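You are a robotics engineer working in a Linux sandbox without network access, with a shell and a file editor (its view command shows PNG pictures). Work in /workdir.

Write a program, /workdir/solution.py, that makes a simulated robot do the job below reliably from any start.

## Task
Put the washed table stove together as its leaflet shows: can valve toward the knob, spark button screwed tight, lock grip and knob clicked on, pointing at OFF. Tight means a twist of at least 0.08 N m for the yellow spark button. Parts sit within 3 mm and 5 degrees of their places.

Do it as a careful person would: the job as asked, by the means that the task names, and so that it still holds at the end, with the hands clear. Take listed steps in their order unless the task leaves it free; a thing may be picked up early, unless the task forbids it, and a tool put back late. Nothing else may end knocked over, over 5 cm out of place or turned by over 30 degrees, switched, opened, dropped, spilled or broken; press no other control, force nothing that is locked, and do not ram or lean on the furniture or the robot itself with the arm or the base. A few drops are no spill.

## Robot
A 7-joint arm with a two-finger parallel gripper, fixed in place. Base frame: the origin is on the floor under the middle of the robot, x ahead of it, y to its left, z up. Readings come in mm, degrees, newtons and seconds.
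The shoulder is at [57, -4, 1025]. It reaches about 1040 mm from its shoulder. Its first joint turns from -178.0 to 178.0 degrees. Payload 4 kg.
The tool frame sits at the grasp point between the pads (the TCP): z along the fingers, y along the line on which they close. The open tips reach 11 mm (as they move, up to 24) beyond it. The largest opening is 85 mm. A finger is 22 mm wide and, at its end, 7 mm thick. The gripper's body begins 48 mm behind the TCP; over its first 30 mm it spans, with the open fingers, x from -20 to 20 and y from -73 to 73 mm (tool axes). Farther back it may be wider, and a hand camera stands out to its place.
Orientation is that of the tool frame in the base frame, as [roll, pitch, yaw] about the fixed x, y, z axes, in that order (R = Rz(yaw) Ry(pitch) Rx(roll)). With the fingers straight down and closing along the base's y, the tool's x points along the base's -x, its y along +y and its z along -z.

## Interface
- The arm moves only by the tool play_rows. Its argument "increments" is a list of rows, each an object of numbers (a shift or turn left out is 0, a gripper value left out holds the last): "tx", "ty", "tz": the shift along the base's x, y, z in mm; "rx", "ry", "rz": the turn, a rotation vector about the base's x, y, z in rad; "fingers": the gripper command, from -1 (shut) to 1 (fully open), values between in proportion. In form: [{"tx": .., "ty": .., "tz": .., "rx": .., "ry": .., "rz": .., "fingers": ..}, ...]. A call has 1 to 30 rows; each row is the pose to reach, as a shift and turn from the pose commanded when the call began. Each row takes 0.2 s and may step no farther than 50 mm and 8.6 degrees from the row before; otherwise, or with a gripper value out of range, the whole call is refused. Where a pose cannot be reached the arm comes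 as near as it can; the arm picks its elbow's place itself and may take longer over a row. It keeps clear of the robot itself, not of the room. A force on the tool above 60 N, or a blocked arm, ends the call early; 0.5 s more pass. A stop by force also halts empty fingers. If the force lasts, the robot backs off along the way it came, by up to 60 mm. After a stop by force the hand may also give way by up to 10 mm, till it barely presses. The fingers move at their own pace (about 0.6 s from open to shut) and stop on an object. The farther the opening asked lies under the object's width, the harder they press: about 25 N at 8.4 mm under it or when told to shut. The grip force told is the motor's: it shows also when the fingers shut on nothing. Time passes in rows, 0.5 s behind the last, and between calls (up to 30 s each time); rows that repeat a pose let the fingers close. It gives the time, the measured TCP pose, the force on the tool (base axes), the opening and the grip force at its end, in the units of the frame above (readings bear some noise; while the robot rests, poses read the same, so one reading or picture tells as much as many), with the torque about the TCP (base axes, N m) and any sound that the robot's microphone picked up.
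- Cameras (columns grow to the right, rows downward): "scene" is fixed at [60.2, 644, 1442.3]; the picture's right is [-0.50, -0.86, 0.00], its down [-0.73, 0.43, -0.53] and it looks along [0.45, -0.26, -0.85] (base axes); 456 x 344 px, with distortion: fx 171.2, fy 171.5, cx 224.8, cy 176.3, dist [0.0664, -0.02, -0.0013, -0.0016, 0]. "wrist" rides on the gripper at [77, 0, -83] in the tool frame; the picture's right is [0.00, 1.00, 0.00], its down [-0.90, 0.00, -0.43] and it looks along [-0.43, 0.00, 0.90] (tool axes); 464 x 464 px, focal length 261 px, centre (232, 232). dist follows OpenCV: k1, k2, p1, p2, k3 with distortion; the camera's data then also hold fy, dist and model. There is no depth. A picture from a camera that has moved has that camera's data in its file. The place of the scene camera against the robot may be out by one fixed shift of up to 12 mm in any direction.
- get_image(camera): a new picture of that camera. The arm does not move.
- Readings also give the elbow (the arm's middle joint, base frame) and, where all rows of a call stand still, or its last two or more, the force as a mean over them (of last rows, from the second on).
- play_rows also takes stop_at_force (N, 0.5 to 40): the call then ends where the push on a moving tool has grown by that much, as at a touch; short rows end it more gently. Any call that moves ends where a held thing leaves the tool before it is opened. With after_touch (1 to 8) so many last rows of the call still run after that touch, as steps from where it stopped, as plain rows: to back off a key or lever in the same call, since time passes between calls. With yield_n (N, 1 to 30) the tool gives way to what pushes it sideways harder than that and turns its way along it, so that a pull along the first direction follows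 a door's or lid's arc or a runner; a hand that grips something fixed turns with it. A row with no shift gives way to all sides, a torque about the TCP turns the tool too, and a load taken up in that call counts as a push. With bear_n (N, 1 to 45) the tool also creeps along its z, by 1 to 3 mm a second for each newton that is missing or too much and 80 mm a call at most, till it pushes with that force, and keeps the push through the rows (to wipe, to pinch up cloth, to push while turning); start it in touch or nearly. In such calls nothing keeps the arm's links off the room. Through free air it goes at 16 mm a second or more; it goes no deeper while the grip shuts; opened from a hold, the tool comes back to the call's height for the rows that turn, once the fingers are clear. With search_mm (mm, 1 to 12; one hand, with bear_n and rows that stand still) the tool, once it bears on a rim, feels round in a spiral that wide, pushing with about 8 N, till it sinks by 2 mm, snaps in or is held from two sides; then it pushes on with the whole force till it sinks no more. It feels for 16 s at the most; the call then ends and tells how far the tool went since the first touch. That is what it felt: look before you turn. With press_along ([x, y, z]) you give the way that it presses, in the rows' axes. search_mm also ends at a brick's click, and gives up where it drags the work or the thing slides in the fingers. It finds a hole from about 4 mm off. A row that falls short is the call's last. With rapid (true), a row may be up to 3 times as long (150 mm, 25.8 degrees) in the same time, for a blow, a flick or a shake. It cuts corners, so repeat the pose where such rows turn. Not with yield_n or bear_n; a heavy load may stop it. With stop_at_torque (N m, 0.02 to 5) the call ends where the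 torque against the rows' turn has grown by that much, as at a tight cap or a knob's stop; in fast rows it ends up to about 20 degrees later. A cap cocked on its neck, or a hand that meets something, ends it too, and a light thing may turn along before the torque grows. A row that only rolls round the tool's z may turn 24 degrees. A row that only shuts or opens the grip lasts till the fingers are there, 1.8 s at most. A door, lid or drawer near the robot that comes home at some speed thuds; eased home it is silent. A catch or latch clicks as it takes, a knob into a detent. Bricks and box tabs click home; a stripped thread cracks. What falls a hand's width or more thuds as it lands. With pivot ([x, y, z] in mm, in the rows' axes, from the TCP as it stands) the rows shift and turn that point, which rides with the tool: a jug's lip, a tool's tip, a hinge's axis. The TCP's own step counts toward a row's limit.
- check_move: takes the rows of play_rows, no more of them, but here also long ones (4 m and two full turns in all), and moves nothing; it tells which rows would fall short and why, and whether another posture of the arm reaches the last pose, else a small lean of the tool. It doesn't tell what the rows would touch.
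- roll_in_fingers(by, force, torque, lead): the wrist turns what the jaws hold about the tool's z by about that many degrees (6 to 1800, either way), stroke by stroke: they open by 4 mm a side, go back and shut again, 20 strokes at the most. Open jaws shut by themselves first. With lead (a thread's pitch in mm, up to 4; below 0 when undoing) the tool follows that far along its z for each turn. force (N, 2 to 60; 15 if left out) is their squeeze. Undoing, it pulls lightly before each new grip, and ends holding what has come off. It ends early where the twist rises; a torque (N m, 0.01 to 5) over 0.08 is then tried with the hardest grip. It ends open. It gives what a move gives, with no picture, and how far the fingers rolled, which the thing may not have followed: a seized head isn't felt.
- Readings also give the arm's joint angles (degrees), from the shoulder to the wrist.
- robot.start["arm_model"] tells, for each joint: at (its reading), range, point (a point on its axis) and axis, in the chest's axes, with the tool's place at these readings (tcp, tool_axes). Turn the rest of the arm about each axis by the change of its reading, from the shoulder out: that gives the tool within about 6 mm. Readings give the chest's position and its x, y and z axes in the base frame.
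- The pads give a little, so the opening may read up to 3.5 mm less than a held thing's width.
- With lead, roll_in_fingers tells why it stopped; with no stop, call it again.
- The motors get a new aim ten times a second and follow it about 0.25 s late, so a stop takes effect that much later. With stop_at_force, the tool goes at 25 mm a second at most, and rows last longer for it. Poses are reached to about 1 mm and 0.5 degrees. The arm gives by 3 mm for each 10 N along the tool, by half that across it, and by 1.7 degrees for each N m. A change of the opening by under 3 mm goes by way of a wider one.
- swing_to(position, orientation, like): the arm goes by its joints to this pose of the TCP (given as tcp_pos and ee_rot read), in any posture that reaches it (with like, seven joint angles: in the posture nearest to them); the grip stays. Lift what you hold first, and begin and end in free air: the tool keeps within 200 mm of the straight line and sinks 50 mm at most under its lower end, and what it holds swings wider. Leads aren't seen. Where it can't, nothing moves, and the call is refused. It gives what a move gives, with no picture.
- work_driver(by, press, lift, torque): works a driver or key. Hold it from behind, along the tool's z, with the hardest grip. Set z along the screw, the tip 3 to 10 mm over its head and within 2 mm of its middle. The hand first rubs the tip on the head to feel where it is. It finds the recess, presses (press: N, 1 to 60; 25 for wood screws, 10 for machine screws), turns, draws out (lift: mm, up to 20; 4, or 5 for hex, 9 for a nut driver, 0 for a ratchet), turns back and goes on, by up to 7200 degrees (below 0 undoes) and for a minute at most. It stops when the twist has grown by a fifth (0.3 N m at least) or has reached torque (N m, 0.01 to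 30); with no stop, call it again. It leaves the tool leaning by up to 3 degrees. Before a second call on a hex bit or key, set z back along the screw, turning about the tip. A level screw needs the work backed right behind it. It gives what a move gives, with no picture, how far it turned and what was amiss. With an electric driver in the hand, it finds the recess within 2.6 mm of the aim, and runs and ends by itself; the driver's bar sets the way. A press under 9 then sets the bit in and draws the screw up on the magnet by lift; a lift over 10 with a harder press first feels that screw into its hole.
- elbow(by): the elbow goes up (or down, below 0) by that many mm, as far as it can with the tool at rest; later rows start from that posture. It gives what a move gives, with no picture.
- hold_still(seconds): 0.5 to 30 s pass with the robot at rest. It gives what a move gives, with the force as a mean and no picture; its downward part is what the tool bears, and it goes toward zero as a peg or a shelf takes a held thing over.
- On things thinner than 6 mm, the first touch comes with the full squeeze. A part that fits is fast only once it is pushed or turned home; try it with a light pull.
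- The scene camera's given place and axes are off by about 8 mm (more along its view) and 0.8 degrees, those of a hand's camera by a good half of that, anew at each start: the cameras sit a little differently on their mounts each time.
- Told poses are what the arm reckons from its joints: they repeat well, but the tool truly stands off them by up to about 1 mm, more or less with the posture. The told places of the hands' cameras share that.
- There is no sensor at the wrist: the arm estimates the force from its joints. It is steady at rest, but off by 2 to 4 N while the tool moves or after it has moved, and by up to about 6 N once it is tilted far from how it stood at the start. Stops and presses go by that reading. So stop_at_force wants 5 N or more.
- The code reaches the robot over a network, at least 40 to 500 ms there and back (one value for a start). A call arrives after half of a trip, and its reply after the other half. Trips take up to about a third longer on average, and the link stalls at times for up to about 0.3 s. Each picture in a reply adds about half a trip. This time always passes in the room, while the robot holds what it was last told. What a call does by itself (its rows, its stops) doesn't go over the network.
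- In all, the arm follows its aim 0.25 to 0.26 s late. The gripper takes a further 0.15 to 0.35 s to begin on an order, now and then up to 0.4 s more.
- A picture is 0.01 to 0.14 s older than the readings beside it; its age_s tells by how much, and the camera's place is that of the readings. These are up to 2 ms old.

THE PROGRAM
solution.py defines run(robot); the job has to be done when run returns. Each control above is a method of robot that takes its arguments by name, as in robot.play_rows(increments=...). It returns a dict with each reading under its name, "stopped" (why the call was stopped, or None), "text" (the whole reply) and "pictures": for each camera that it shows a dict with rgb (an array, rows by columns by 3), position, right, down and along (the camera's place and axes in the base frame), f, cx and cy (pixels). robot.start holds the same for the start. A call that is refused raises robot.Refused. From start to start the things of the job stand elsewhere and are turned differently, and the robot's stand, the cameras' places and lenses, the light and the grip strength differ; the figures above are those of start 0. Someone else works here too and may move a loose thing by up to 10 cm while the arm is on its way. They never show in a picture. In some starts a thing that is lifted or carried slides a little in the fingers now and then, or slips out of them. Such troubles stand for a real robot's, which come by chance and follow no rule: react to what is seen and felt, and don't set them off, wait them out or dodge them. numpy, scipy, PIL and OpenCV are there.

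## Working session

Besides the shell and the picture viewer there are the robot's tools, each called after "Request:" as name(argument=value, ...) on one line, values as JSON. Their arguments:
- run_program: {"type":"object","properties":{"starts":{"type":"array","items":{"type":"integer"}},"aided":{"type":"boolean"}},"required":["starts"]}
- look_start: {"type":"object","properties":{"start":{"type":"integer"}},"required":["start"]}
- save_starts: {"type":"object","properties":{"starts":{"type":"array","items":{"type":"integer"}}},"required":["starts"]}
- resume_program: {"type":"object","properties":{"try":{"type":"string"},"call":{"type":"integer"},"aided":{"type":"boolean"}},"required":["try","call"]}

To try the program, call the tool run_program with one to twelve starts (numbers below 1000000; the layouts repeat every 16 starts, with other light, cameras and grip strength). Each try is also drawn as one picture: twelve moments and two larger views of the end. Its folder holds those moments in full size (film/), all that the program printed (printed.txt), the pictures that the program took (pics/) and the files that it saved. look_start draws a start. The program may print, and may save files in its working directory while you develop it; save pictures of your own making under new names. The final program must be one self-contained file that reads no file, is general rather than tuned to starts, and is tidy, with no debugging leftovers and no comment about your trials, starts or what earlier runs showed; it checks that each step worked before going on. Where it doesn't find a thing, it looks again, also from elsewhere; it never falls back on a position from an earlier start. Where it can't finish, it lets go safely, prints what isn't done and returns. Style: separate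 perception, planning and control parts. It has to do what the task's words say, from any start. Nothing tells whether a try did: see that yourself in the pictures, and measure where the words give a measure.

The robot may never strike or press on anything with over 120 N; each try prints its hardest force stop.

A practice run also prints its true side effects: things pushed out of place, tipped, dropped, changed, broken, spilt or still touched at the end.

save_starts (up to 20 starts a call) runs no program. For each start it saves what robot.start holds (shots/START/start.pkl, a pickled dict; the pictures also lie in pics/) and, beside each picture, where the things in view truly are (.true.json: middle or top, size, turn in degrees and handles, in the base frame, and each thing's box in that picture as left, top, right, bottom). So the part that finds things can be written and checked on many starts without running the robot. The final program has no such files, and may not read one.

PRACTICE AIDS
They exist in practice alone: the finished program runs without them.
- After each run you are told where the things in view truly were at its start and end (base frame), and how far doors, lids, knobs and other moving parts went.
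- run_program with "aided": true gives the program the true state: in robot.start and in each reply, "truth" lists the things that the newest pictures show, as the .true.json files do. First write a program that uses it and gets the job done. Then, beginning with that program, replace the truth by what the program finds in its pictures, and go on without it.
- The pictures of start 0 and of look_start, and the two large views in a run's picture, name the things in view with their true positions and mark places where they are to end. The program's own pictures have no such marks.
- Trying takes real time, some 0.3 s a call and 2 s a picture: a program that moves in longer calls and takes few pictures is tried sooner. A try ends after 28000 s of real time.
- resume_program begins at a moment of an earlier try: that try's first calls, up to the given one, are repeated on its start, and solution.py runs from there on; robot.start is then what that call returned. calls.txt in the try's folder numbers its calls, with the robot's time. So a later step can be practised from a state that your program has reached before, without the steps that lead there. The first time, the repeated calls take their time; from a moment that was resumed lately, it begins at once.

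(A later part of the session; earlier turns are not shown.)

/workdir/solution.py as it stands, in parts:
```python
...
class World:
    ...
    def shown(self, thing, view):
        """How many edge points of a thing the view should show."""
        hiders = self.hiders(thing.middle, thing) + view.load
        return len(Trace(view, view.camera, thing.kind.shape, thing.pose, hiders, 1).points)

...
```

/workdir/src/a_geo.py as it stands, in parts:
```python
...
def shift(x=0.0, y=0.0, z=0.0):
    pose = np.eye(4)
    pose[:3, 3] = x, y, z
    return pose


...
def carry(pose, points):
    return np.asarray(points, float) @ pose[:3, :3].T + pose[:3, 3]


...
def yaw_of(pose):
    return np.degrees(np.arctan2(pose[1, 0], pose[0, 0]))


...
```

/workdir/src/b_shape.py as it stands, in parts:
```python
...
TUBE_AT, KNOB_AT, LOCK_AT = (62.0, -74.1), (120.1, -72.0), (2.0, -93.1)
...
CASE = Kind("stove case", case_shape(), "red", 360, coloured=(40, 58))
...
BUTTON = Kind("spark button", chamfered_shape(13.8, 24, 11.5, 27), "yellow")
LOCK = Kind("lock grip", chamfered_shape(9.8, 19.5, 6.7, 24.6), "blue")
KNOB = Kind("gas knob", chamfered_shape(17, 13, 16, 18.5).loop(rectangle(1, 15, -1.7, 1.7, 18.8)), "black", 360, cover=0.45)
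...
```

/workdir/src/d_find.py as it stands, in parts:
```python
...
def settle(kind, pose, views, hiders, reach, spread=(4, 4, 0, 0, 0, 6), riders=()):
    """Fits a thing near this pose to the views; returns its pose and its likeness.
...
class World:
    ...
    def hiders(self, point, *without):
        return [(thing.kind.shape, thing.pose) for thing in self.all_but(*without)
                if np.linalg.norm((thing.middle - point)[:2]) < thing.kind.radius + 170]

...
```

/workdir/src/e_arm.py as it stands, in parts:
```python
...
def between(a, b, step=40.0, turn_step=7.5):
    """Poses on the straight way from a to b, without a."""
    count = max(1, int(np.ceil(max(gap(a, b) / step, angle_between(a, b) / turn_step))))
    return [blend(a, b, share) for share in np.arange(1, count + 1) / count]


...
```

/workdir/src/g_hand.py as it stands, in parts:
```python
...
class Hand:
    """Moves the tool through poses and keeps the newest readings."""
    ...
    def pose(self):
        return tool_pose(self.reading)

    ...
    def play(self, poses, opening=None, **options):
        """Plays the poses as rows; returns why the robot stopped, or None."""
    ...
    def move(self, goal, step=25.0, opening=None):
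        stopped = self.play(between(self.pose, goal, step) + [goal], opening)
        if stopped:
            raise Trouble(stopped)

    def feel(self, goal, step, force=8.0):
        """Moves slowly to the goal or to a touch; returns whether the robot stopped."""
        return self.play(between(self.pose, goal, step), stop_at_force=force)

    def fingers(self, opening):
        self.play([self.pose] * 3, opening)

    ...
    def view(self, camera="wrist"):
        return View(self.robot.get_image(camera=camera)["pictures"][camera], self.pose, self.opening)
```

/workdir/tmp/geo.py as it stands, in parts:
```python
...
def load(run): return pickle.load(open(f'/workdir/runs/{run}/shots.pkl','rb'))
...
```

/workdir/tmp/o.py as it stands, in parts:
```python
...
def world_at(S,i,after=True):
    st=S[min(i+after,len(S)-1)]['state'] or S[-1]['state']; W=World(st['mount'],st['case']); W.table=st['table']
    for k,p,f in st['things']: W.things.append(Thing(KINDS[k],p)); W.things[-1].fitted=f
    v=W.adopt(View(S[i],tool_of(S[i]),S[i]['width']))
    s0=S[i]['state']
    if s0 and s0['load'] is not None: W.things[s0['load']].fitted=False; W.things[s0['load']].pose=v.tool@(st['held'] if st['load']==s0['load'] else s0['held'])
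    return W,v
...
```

View /workdir/tmp/v.png

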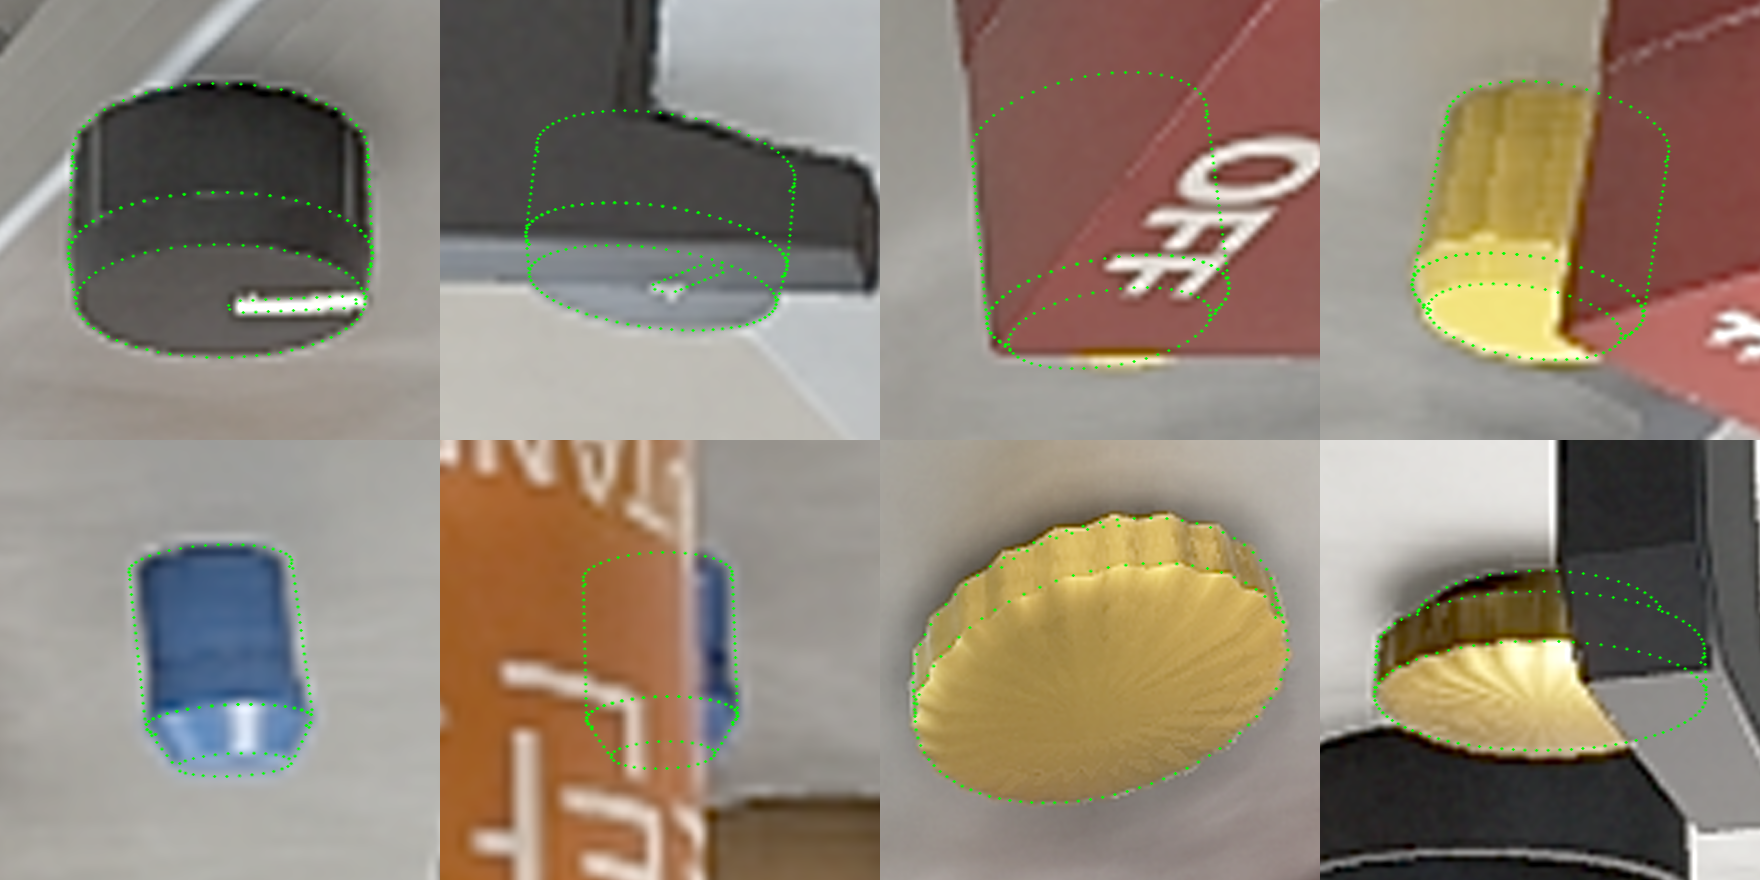

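```bash
cd /workdir && cat > ex3.py <<'EOF'
def run(robot):
    hand=Hand(robot); np.set_printoptions(precision=1,suppress=True,linewidth=200)
    hand.move(shift(z=2.5)@hand.pose); base=hand.pose
    G=np.arange(-1.8,1.9,0.6)
    for y in G:
        row=[]
        for x in G:
            top=shift(x,y,0)@base
            hand.play([shift(z=top[2,3]-hand.pose[2,3])@hand.pose,top,top]); 
            st=hand.play([top]+between(top,shift(z=-8)@top,0.8),stop_at_force=6)
            e=hand.pose[:3,3]-base[:3,3]
            row.append(f"{e[0]:+.1f},{e[1]:+.1f}:{e[2]+2.5:+.1f}{'*' if st else ' '}{hand.reading.get('heard','')}")
        print(*row,sep=' | ')
EOF
cat src/a_geo.py src/b_shape.py src/c_see.py src/e_arm.py src/g_hand.py ex3.py > solution.py
```

```text
(no output)
```

Request:
resume_program(try="012_start8", call=393)

```text
start 8: the program ran to its end; ended at 1088 s after 99 calls; force stops 0; side effects: st knob is still touched; picture: runs/013_start8/film.png
truly, at the start (base frame, mm): red stove case middle [323.0, 489.0, 777.0], turned -43.0 degrees; steel drip pan middle [133.0, 693.0, 749.0], turned -40.0 degrees; grey burner head middle [174.0, 384.0, 757.0], turned -44.0 degrees; brass burner cap middle [116.0, 431.0, 748.0], turned -45.0 degrees; black wind ring middle [36.0, 483.0, 753.0], turned 40.0 degrees; pot support middle [107.0, 360.0, 764.0], turned -56.0 degrees; pot support middle [221.0, 351.0, 764.0], turned -131.0 degrees; pot support middle [348.0, 231.0, 764.0], turned -127.0 degrees; pot support middle [455.0, 33.0, 764.0], turned 135.0 degrees; grey can cradle middle [484.0, 320.0, 754.0], turned -63.0 degrees; orange gas can middle [402.0, 180.0, 805.0], turned -141.0 degrees; black can cover middle [676.0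, 276.0, 762.0], turned 62.0 degrees; green battery middle [523.0, 213.0, 765.0], turned -125.0 degrees; gas knob middle [272.0, 244.0, 749.0], turned 173.0 degrees; blue lock grip middle [595.0, 172.0, 752.0], turned 155.0 degrees; yellow spark button middle [422.0, 98.0, 753.0], turned 32.0 degrees
truly, at the end (base frame, mm): red stove case middle [323.0, 489.0, 777.0], turned -43.0 degrees; steel drip pan middle [294.0, 533.0, 807.0], turned -43.0 degrees; brass burner cap middle [293.0, 534.0, 834.0], turned -45.0 degrees; black wind ring middle [295.0, 534.0, 815.0], turned 42.0 degrees; pot support middle [227.0, 531.0, 826.0], turned -178.0 degrees; pot support middle [362.0, 535.0, 826.0], turned 2.0 degrees; pot support middle [297.0, 465.0, 826.0], turned -89.0 degrees; pot support middle [293.0, 601.0, 826.0], turned 92.0 degrees; grey can cradle middle [412.0, 450.0, 763.0], turned 137.0 degrees; black can cover middle [415.0, 444.0, 822.0], turned 137.0 degrees; gas knob middle [365.0, 356.0, 821.0], turned -45.0 degrees; blue lock grip middle [260.0, 420.0, 811.0], turned 63.0 degrees; yellow spark button middle [317.0, 392.0, 812.0], turned 94.0 degrees; stove leaflet middle [547.0, 614.0, 873.0], turned -39.0 degrees; stained membrane filter middle [633.0, 81.0, 816.0], turned -45.0 degrees; stained sediment filter middle [562.0, 11.0, 816.0], turned -45.0 degrees
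-2.3,-1.4:-5.0  | -1.6,-0.6:-5.6  | -0.9,-1.6:+0.1* | +0.0,-2.1:+0.5* | +0.3,-1.7:+0.5* | +1.7,-1.4:+0.5* | +1.1,-1.3:+0.4*
-2.0,-0.6:-6.0  | -1.5,-1.0:-5.2  | -0.6,-2.0:+0.5* | +0.3,-0.5:+0.5* | +1.2,-1.8:+0.3* | +1.8,-1.1:+0.3* | +1.8,-1.4:+0.5*
-1.9,-0.5:-6.0  | -1.4,-0.4:-5.2  | -1.0,-0.5:-0.3* | -0.2,-0.3:+0.4* | +1.0,-0.6:+0.4* | +1.6,-0.2:+0.5* | +1.5,-0.8:+0.3*
-2.0,-0.1:-5.4  | -1.3,+0.1:-0.6* | -1.2,-0.3:-1.1* | -0.1,+0.6:+0.6* | +1.3,+0.3:+0.1* | +0.7,-0.1:+0.4* | +1.9,-0.1:+0.4*
-1.7,+0.5:-0.5* | -0.6,+1.0:+0.4* | -0.9,-0.4:-0.3* | +0.2,+0.9:+0.3* | +1.1,+0.7:+0.5* | +1.4,+0.9:+0.5* | +1.5,+0.6:+0.3*
-1.8,+0.7:-0.4* | -1.2,+1.4:+0.3* | -1.2,+1.7:+0.4* | -0.2,+1.0:+0.5* | +0.6,+1.3:+0.4* | +1.2,+1.1:+0.3* | +1.2,+1.4:+0.6*
-1.4,+2.1:+0.5* | -1.7,+2.1:+0.3* | -0.7,+1.8:+0.4* | +0.2,+1.2:+0.4* | +0.5,+2.8:+0.3* | +1.0,+1.6:+0.5* | +2.1,+1.8:+0.5*
```

```bash
cd /workdir/tmp && cat > t9.py <<'EOF'
from o import *
S=pickle.load(open('/workdir/runs/012_start8/shots.pkl','rb'))
for K,at,ids in ((KNOB,KNOB_AT,range(17,23)),(LOCK,LOCK_AT,range(9,15)),(BUTTON,TUBE_AT,range(0,6))):
  ids=list(ids); Wl,vl=world_at(S,ids[-1],False); held=S[ids[-1]]['state']['held']
  print(K.name,'believed part',(vl.tool@held)[:3,3],'believed seat',carry(Wl.case.pose,(*at,0)),'yaw',yaw_of(Wl.case.pose).round(2),'tool x',vl.tool[:3,0])
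  for i in ids[:3]:
    W,v=world_at(S,i,False); th=[t for t in W.things if t.kind is K][0]
    for sp in ((2,2,0,0,0,3),(2,2,2,0,0,3)):
        p,l=settle(K,th.pose,[v],[],5,sp); print('  table',i,p[:3,3],round(l,2),end='')
    print()
  for i in ids[3:]:
    W,v=world_at(S,i,False); th=[t for t in W.things if t.kind is K][0]; H=W.hiders(W.case.middle,W.case)
    for sp in ((3,3,0,0,0,1),(3,3,2,0,0,1)):
        p,l=settle(CASE,W.case.pose,[v],H,6,sp); print('  case',i,carry(p,(*at,0)),yaw_of(p).round(2),round(l,2),end='')
    print()
EOF
OMP_NUM_THREADS=1 python t9.py; python o.py 012 18,19,20,21 2 800 232,250,130
```

```text
gas knob believed part [362.12 353.92 810.8 ] believed seat [361.82 353.96 739.69] yaw -43.58 tool x [-0.95 -0.27 -0.17]
  table 17 [272.66 244.82 739.69] 0.74  table 17 [272.69 244.87 739.83] 0.74
  table 18 [272.52 244.57 739.69] 0.66  table 18 [272.74 244.87 740.09] 0.67
  table 19 [272.57 244.25 739.69] 0.47  table 19 [272.63 244.31 739.76] 0.47
  case 20 [361.06 354.83 739.69] -43.3 0.54  case 20 [361.08 354.76 739.86] -43.26 0.53
  case 21 [360.73 354.89 739.69] -43.49 0.64  case 21 [360.7  355.03 739.43] -43.5 0.62
  case 22 [360.72 354.73 739.69] -43.49 0.56  case 22 [360.72 354.81 739.53] -43.5 0.55
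lock grip believed part [262.11 420.29 810.6 ] believed seat [261.75 420.38 739.69] yaw -43.57 tool x [ 0.69  0.72 -0.08]
  table 9 [595.46 173.   739.69] 0.53  table 9 [595.47 172.97 739.72] 0.54
  table 10 [595.99 172.34 739.69] 0.52  table 10 [595.04 173.38 741.83] 0.53
  table 11 [596.31 172.35 739.69] 0.58  table 11 [595.59 173.23 741.04] 0.63
  case 12 [261.34 421.02 739.69] -43.44 0.58  case 12 [261.45 420.47 738.89] -43.46 0.59
  case 13 [260.6  421.91 739.69] -43.4 0.53  case 13 [260.63 422.23 740.14] -43.44 0.52
  case 14 [260.58 421.58 739.69] -43.45 0.33  case 14 [260.46 421.25 739.25] -43.45 0.31
spark button believed part [317.87 392.58 808.89] believed seat [318.15 393.06 739.69] yaw -43.64 tool x [ 0.88 -0.47  0.07]
  table 0 [423.51  98.46 739.69] 0.69  table 0 [423.88  98.28 740.74] 0.69
  table 1 [423.43  98.31 739.69] 0.62  table 1 [423.57  98.25 740.71] 0.74
  table 2 [422.67  99.69 739.69] 0.43  table 2 [425.82  98.1  743.19] 0.57
  case 3 [317.69 393.22 739.69] -43.45 0.62  case 3 [317.77 393.31 740.31] -43.47 0.61
  case 4 [317.79 393.01 739.69] -43.48 0.75  case 4 [317.84 393.04 739.91] -43.49 0.76
  case 5 [317.91 392.78 739.69] -43.46 0.78  case 5 [317.9  392.77 739.63] -43.46 0.78
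```

View /workdir/tmp/v.png

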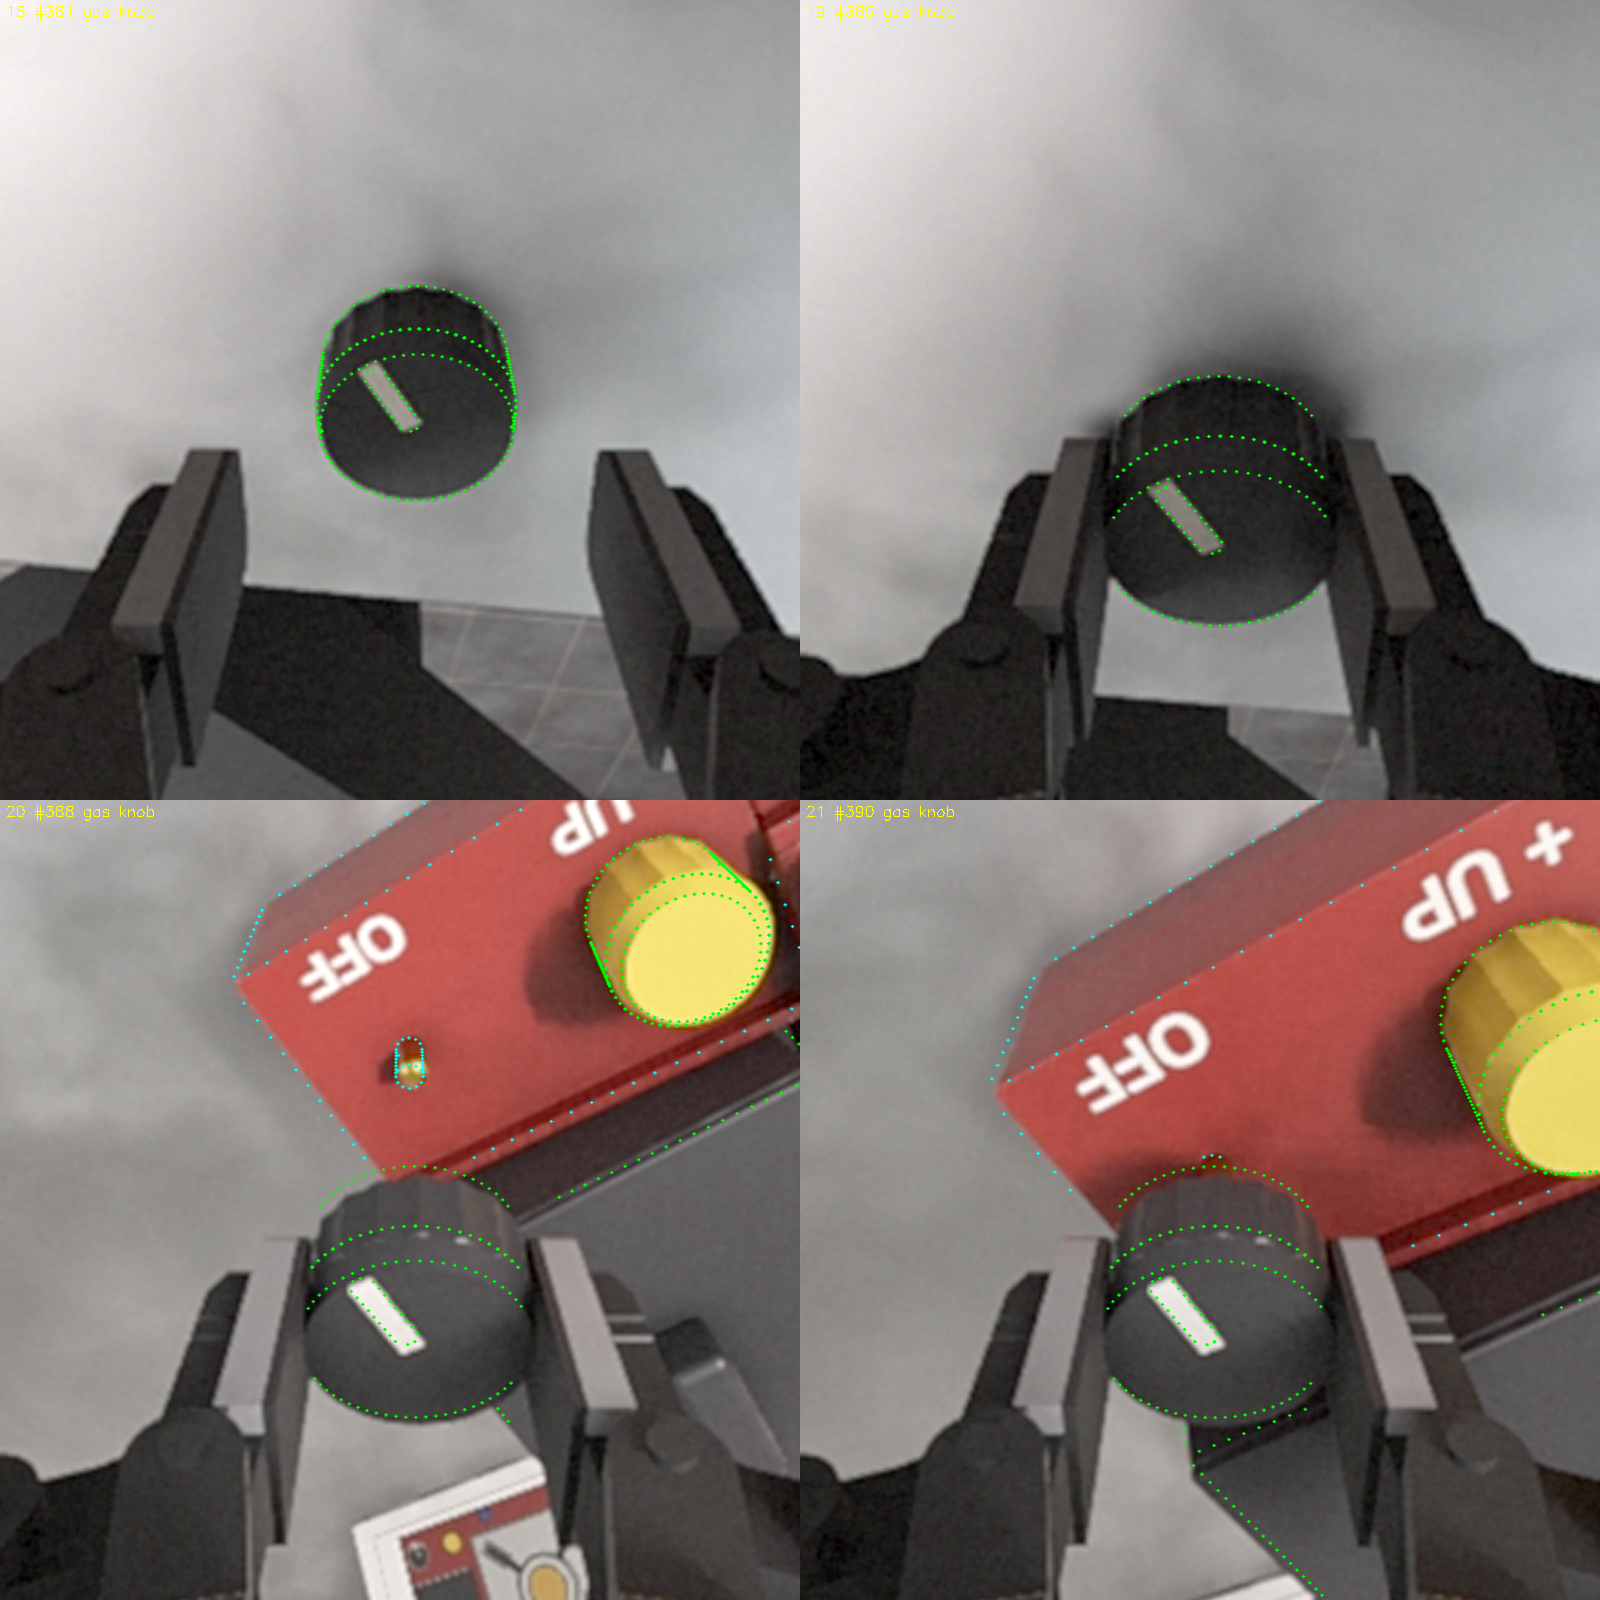

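```bash
cd /workdir
cat > ex3.py <<'EOF'
def run(robot):
    hand=Hand(robot); np.set_printoptions(precision=1,suppress=True,linewidth=200)
    hand.move(shift(z=2.5)@hand.pose); base=hand.pose
    def say(t): print(t,hand.pose[:3,3]-base[:3,3]+[0,0,2.5],hand.force,hand.opening,hand.reading.get('heard',''),(hand.reading['stopped'] or '')[:50])
    top=shift(-2.2,-0.5,0)@base; hand.move(top); say('top')
    hand.feel(shift(z=-18)@top,1.0,6); say('in')
    for f in (8,12,16,20,24,28,32):
        hand.play([hand.pose]*10,bear_n=f,press_along=[0,0,-1]); say(f)
        if 'heard' in hand.reading: break
    hand.fingers(40); say('open'); hand.fingers(0); say('shut')
    hand.play(between(hand.pose,shift(z=4)@hand.pose,0.5),stop_at_force=6); say('pull')
    hand.fingers(40); hand.move(shift(z=60)@hand.pose); hand.view()
EOF
cat src/a_geo.py src/b_shape.py src/c_see.py src/e_arm.py src/g_hand.py ex3.py > solution.py
```

```text
(no output)
```

Request:
resume_program(try="012_start8", call=393)

```text
start 8: the program ran to its end; ended at 918 s after 16 calls; force stops 0; side effects: none; picture: runs/014_start8/film.png
truly, at the start (base frame, mm): red stove case middle [323.0, 489.0, 777.0], turned -43.0 degrees; steel drip pan middle [133.0, 693.0, 749.0], turned -40.0 degrees; grey burner head middle [174.0, 384.0, 757.0], turned -44.0 degrees; brass burner cap middle [116.0, 431.0, 748.0], turned -45.0 degrees; black wind ring middle [36.0, 483.0, 753.0], turned 40.0 degrees; pot support middle [107.0, 360.0, 764.0], turned -56.0 degrees; pot support middle [221.0, 351.0, 764.0], turned -131.0 degrees; pot support middle [348.0, 231.0, 764.0], turned -127.0 degrees; pot support middle [455.0, 33.0, 764.0], turned 135.0 degrees; grey can cradle middle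 [484.0, 320.0, 754.0], turned -63.0 degrees; orange gas can middle [402.0, 180.0, 805.0], turned -141.0 degrees; black can cover middle [676.0, 276.0, 762.0], turned 62.0 degrees; green battery middle [523.0, 213.0, 765.0], turned -125.0 degrees; gas knob middle [272.0, 244.0, 749.0], turned 173.0 degrees; blue lock grip middle [595.0, 172.0, 752.0], turned 155.0 degrees; yellow spark button middle [422.0, 98.0, 753.0], turned 32.0 degrees
truly, at the end (base frame, mm): red stove case middle [323.0, 489.0, 777.0], turned -43.0 degrees; steel drip pan middle [294.0, 533.0, 807.0], turned -43.0 degrees; brass burner cap middle [293.0, 534.0, 834.0], turned -45.0 degrees; black wind ring middle [295.0, 534.0, 815.0], turned 42.0 degrees; pot support middle [227.0, 531.0, 826.0], turned -178.0 degrees; pot support middle [362.0, 535.0, 826.0], turned 2.0 degrees; pot support middle [297.0, 465.0, 826.0], turned -89.0 degrees; pot support middle [293.0, 601.0, 826.0], turned 92.0 degrees; grey can cradle middle [412.0, 450.0, 763.0], turned 137.0 degrees; black can cover middle [415.0, 444.0, 822.0], turned 136.0 degrees; gas knob middle [360.0, 354.0, 807.0], turned -45.0 degrees; blue lock grip middle [260.0, 420.0, 811.0], turned 63.0 degrees; yellow spark button middle [317.0, 392.0, 812.0], turned 94.0 degrees; stove leaflet middle [547.0, 614.0, 873.0], turned -39.0 degrees; stained membrane filter middle [633.0, 81.0, 816.0], turned -45.0 degrees; stained sediment filter middle [562.0, 11.0, 816.0], turned -45.0 degrees
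top [-2.3 -0.6  2.7] [-1.1  1.3 -2.7] 33.6  
in [ -2.3  -0.7 -12.4] [-0.6 -0.3 -4. ] 33.6 snap stopped in row 19: the force on the tool changed b
8 [ -2.3  -0.7 -12.4] [-3.9 -3.5  8.9] 33.6  
12 [ -2.3  -0.8 -12.4] [-4.3 -3.2 11.2] 33.6  
16 [ -2.3  -0.7 -12.5] [-5.2 -4.7 16.8] 33.6  
20 [ -2.3  -0.7 -12.6] [-6.1 -5.4 20.2] 33.6  
24 [ -1.7  -0.5 -14.3] [-6.  -5.1 23.9] 33.6  
28 [ -1.6  -0.5 -14.5] [-5.4 -5.3 27. ] 33.6  
32 [ -1.6  -0.5 -14.6] [-5.9 -6.2 31. ] 33.6  
open [ -1.2  -0.4 -13.4] [-2.   1.1 -1.4] 40.0 pop 
shut [ -1.2  -0.4 -13.3] [-2.1  1.6 -1.3] 33.6  
pull [ -1.4  -0.3 -14.5] [ 0.2  0.1 -0.3] 33.6  stopped in row 2: the force on the tool changed by
```

```bash
cd /workdir && cat > ex3.py <<'EOF'
def run(robot):
    hand=Hand(robot); np.set_printoptions(precision=1,suppress=True,linewidth=200)
    hand.move(shift(z=2.5)@hand.pose); base=hand.pose
    def say(t): print(t,hand.pose[:3,3]-base[:3,3]+[0,0,2.5],hand.force,hand.opening,hand.reading.get('heard',''),(hand.reading['stopped'] or '')[:50])
    def step(dz,t): hand.play([shift(z=dz)@hand.pose]*2); say(t)
    top=shift(-2.2,-0.5,0)@base; hand.move(top); say('top')
    hand.feel(shift(z=-11)@top,1.0,6); say('in')
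    for k in range(14):
        step(-0.7,'down')
        if 'heard' in hand.reading: break
    step(-.7,'more')
    for k in range(16):
        step(0.8,'up')
        if 'heard' in hand.reading: break
    step(.1,'stay')
    hand.feel(shift(z=-19)@top,0.7,10); say('again')
    hand.fingers(40); say('open'); hand.move(shift(z=40)@hand.pose); say('up')
EOF
cat src/a_geo.py src/b_shape.py src/c_see.py src/e_arm.py src/g_hand.py ex3.py > solution.py
```

```text
(no output)
```

Request:
resume_program(try="012_start8", call=393)

```text
start 8: the program ran to its end; ended at 914 s after 22 calls; force stops 0; side effects: none; picture: runs/015_start8/film.png
truly, at the start (base frame, mm): red stove case middle [323.0, 489.0, 777.0], turned -43.0 degrees; steel drip pan middle [133.0, 693.0, 749.0], turned -40.0 degrees; grey burner head middle [174.0, 384.0, 757.0], turned -44.0 degrees; brass burner cap middle [116.0, 431.0, 748.0], turned -45.0 degrees; black wind ring middle [36.0, 483.0, 753.0], turned 40.0 degrees; pot support middle [107.0, 360.0, 764.0], turned -56.0 degrees; pot support middle [221.0, 351.0, 764.0], turned -131.0 degrees; pot support middle [348.0, 231.0, 764.0], turned -127.0 degrees; pot support middle [455.0, 33.0, 764.0], turned 135.0 degrees; grey can cradle middle [484.0, 320.0, 754.0], turned -63.0 degrees; orange gas can middle [402.0, 180.0, 805.0], turned -141.0 degrees; black can cover middle [676.0, 276.0, 762.0], turned 62.0 degrees; green battery middle [523.0, 213.0, 765.0], turned -125.0 degrees; gas knob middle [272.0, 244.0, 749.0], turned 173.0 degrees; blue lock grip middle [595.0, 172.0, 752.0], turned 155.0 degrees; yellow spark button middle [422.0, 98.0, 753.0], turned 32.0 degrees
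truly, at the end (base frame, mm): red stove case middle [323.0, 489.0, 777.0], turned -43.0 degrees; steel drip pan middle [294.0, 533.0, 807.0], turned -43.0 degrees; brass burner cap middle [293.0, 534.0, 834.0], turned -45.0 degrees; black wind ring middle [295.0, 534.0, 815.0], turned 42.0 degrees; pot support middle [227.0, 531.0, 826.0], turned -178.0 degrees; pot support middle [362.0, 535.0, 826.0], turned 2.0 degrees; pot support middle [297.0, 465.0, 826.0], turned -89.0 degrees; pot support middle [293.0, 601.0, 826.0], turned 92.0 degrees; grey can cradle middle [412.0, 450.0, 763.0], turned 137.0 degrees; black can cover middle [415.0, 444.0, 822.0], turned 136.0 degrees; gas knob middle [360.0, 354.0, 808.0], turned -44.0 degrees; blue lock grip middle [260.0, 420.0, 811.0], turned 63.0 degrees; yellow spark button middle [317.0, 392.0, 812.0], turned 94.0 degrees; stove leaflet middle [547.0, 614.0, 873.0], turned -39.0 degrees; stained membrane filter middle [633.0, 81.0, 816.0], turned -45.0 degrees; stained sediment filter middle [562.0, 11.0, 816.0], turned -45.0 degrees
top [-2.3 -0.6  2.7] [-1.1  1.3 -2.7] 33.6  
in [-2.4 -0.7 -8.4] [-1.4  0.7 -1.2] 33.6  
down [-2.1 -0.4 -9.5] [-1.1  0.5 -2.4] 33.6  
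down [-2.1 -0.4 -9.4] [-1.1  0.6 -2.4] 33.6  
down [ -1.9  -0.4 -10.3] [-1.5  0.7 -2.8] 33.6  
down [ -2.1  -0.3 -11.2] [-1.8  0.6 -2. ] 33.6  
down [ -2.1  -0.3 -11.2] [-1.7  0.9 -2.3] 33.6  
down [ -2.   -0.1 -11.4] [-1.7  1.  -0.8] 33.6  
down [ -1.8  -0.5 -12.6] [-1.8  0.4  1.2] 33.6 snap 
more [ -1.8  -0.5 -12.6] [-1.6  0.7  0.9] 33.6  
up [ -1.8  -0.5 -12.6] [-1.4  0.5  0.7] 33.6  
up [ -1.8  -0.5 -12.6] [-1.5  1.2 -1.9] 33.6  
up [ -1.8  -0.5 -12.6] [-1.2  1.9 -4.6] 33.6  
up [ -1.8  -0.5 -12.6] [-1.8  1.7 -7.7] 33.6  
up [ -1.8  -0.5 -12.6] [-2.2  1.2 -8.4] 33.6  
up [ -1.8  -0.5 -12.6] [ -2.1   1.8 -11.1] 33.6  
up [-2.4 -0.7 -8.7] [-1.7 -0.4 -3. ] 33.6 pop 
stay [-2.4 -0.7 -8.7] [-1.2 -0.4 -2.5] 33.6  
again [ -1.9  -0.4 -12.5] [-2.2 -2.6  7.3] 33.6 snap 
open [ -1.9  -0.5 -12.5] [-1.6  0.4 -0.9] 40.0  
up [-1.9 -0.3 24. ] [ 1.7 -0.4 -1. ] 40.0
```

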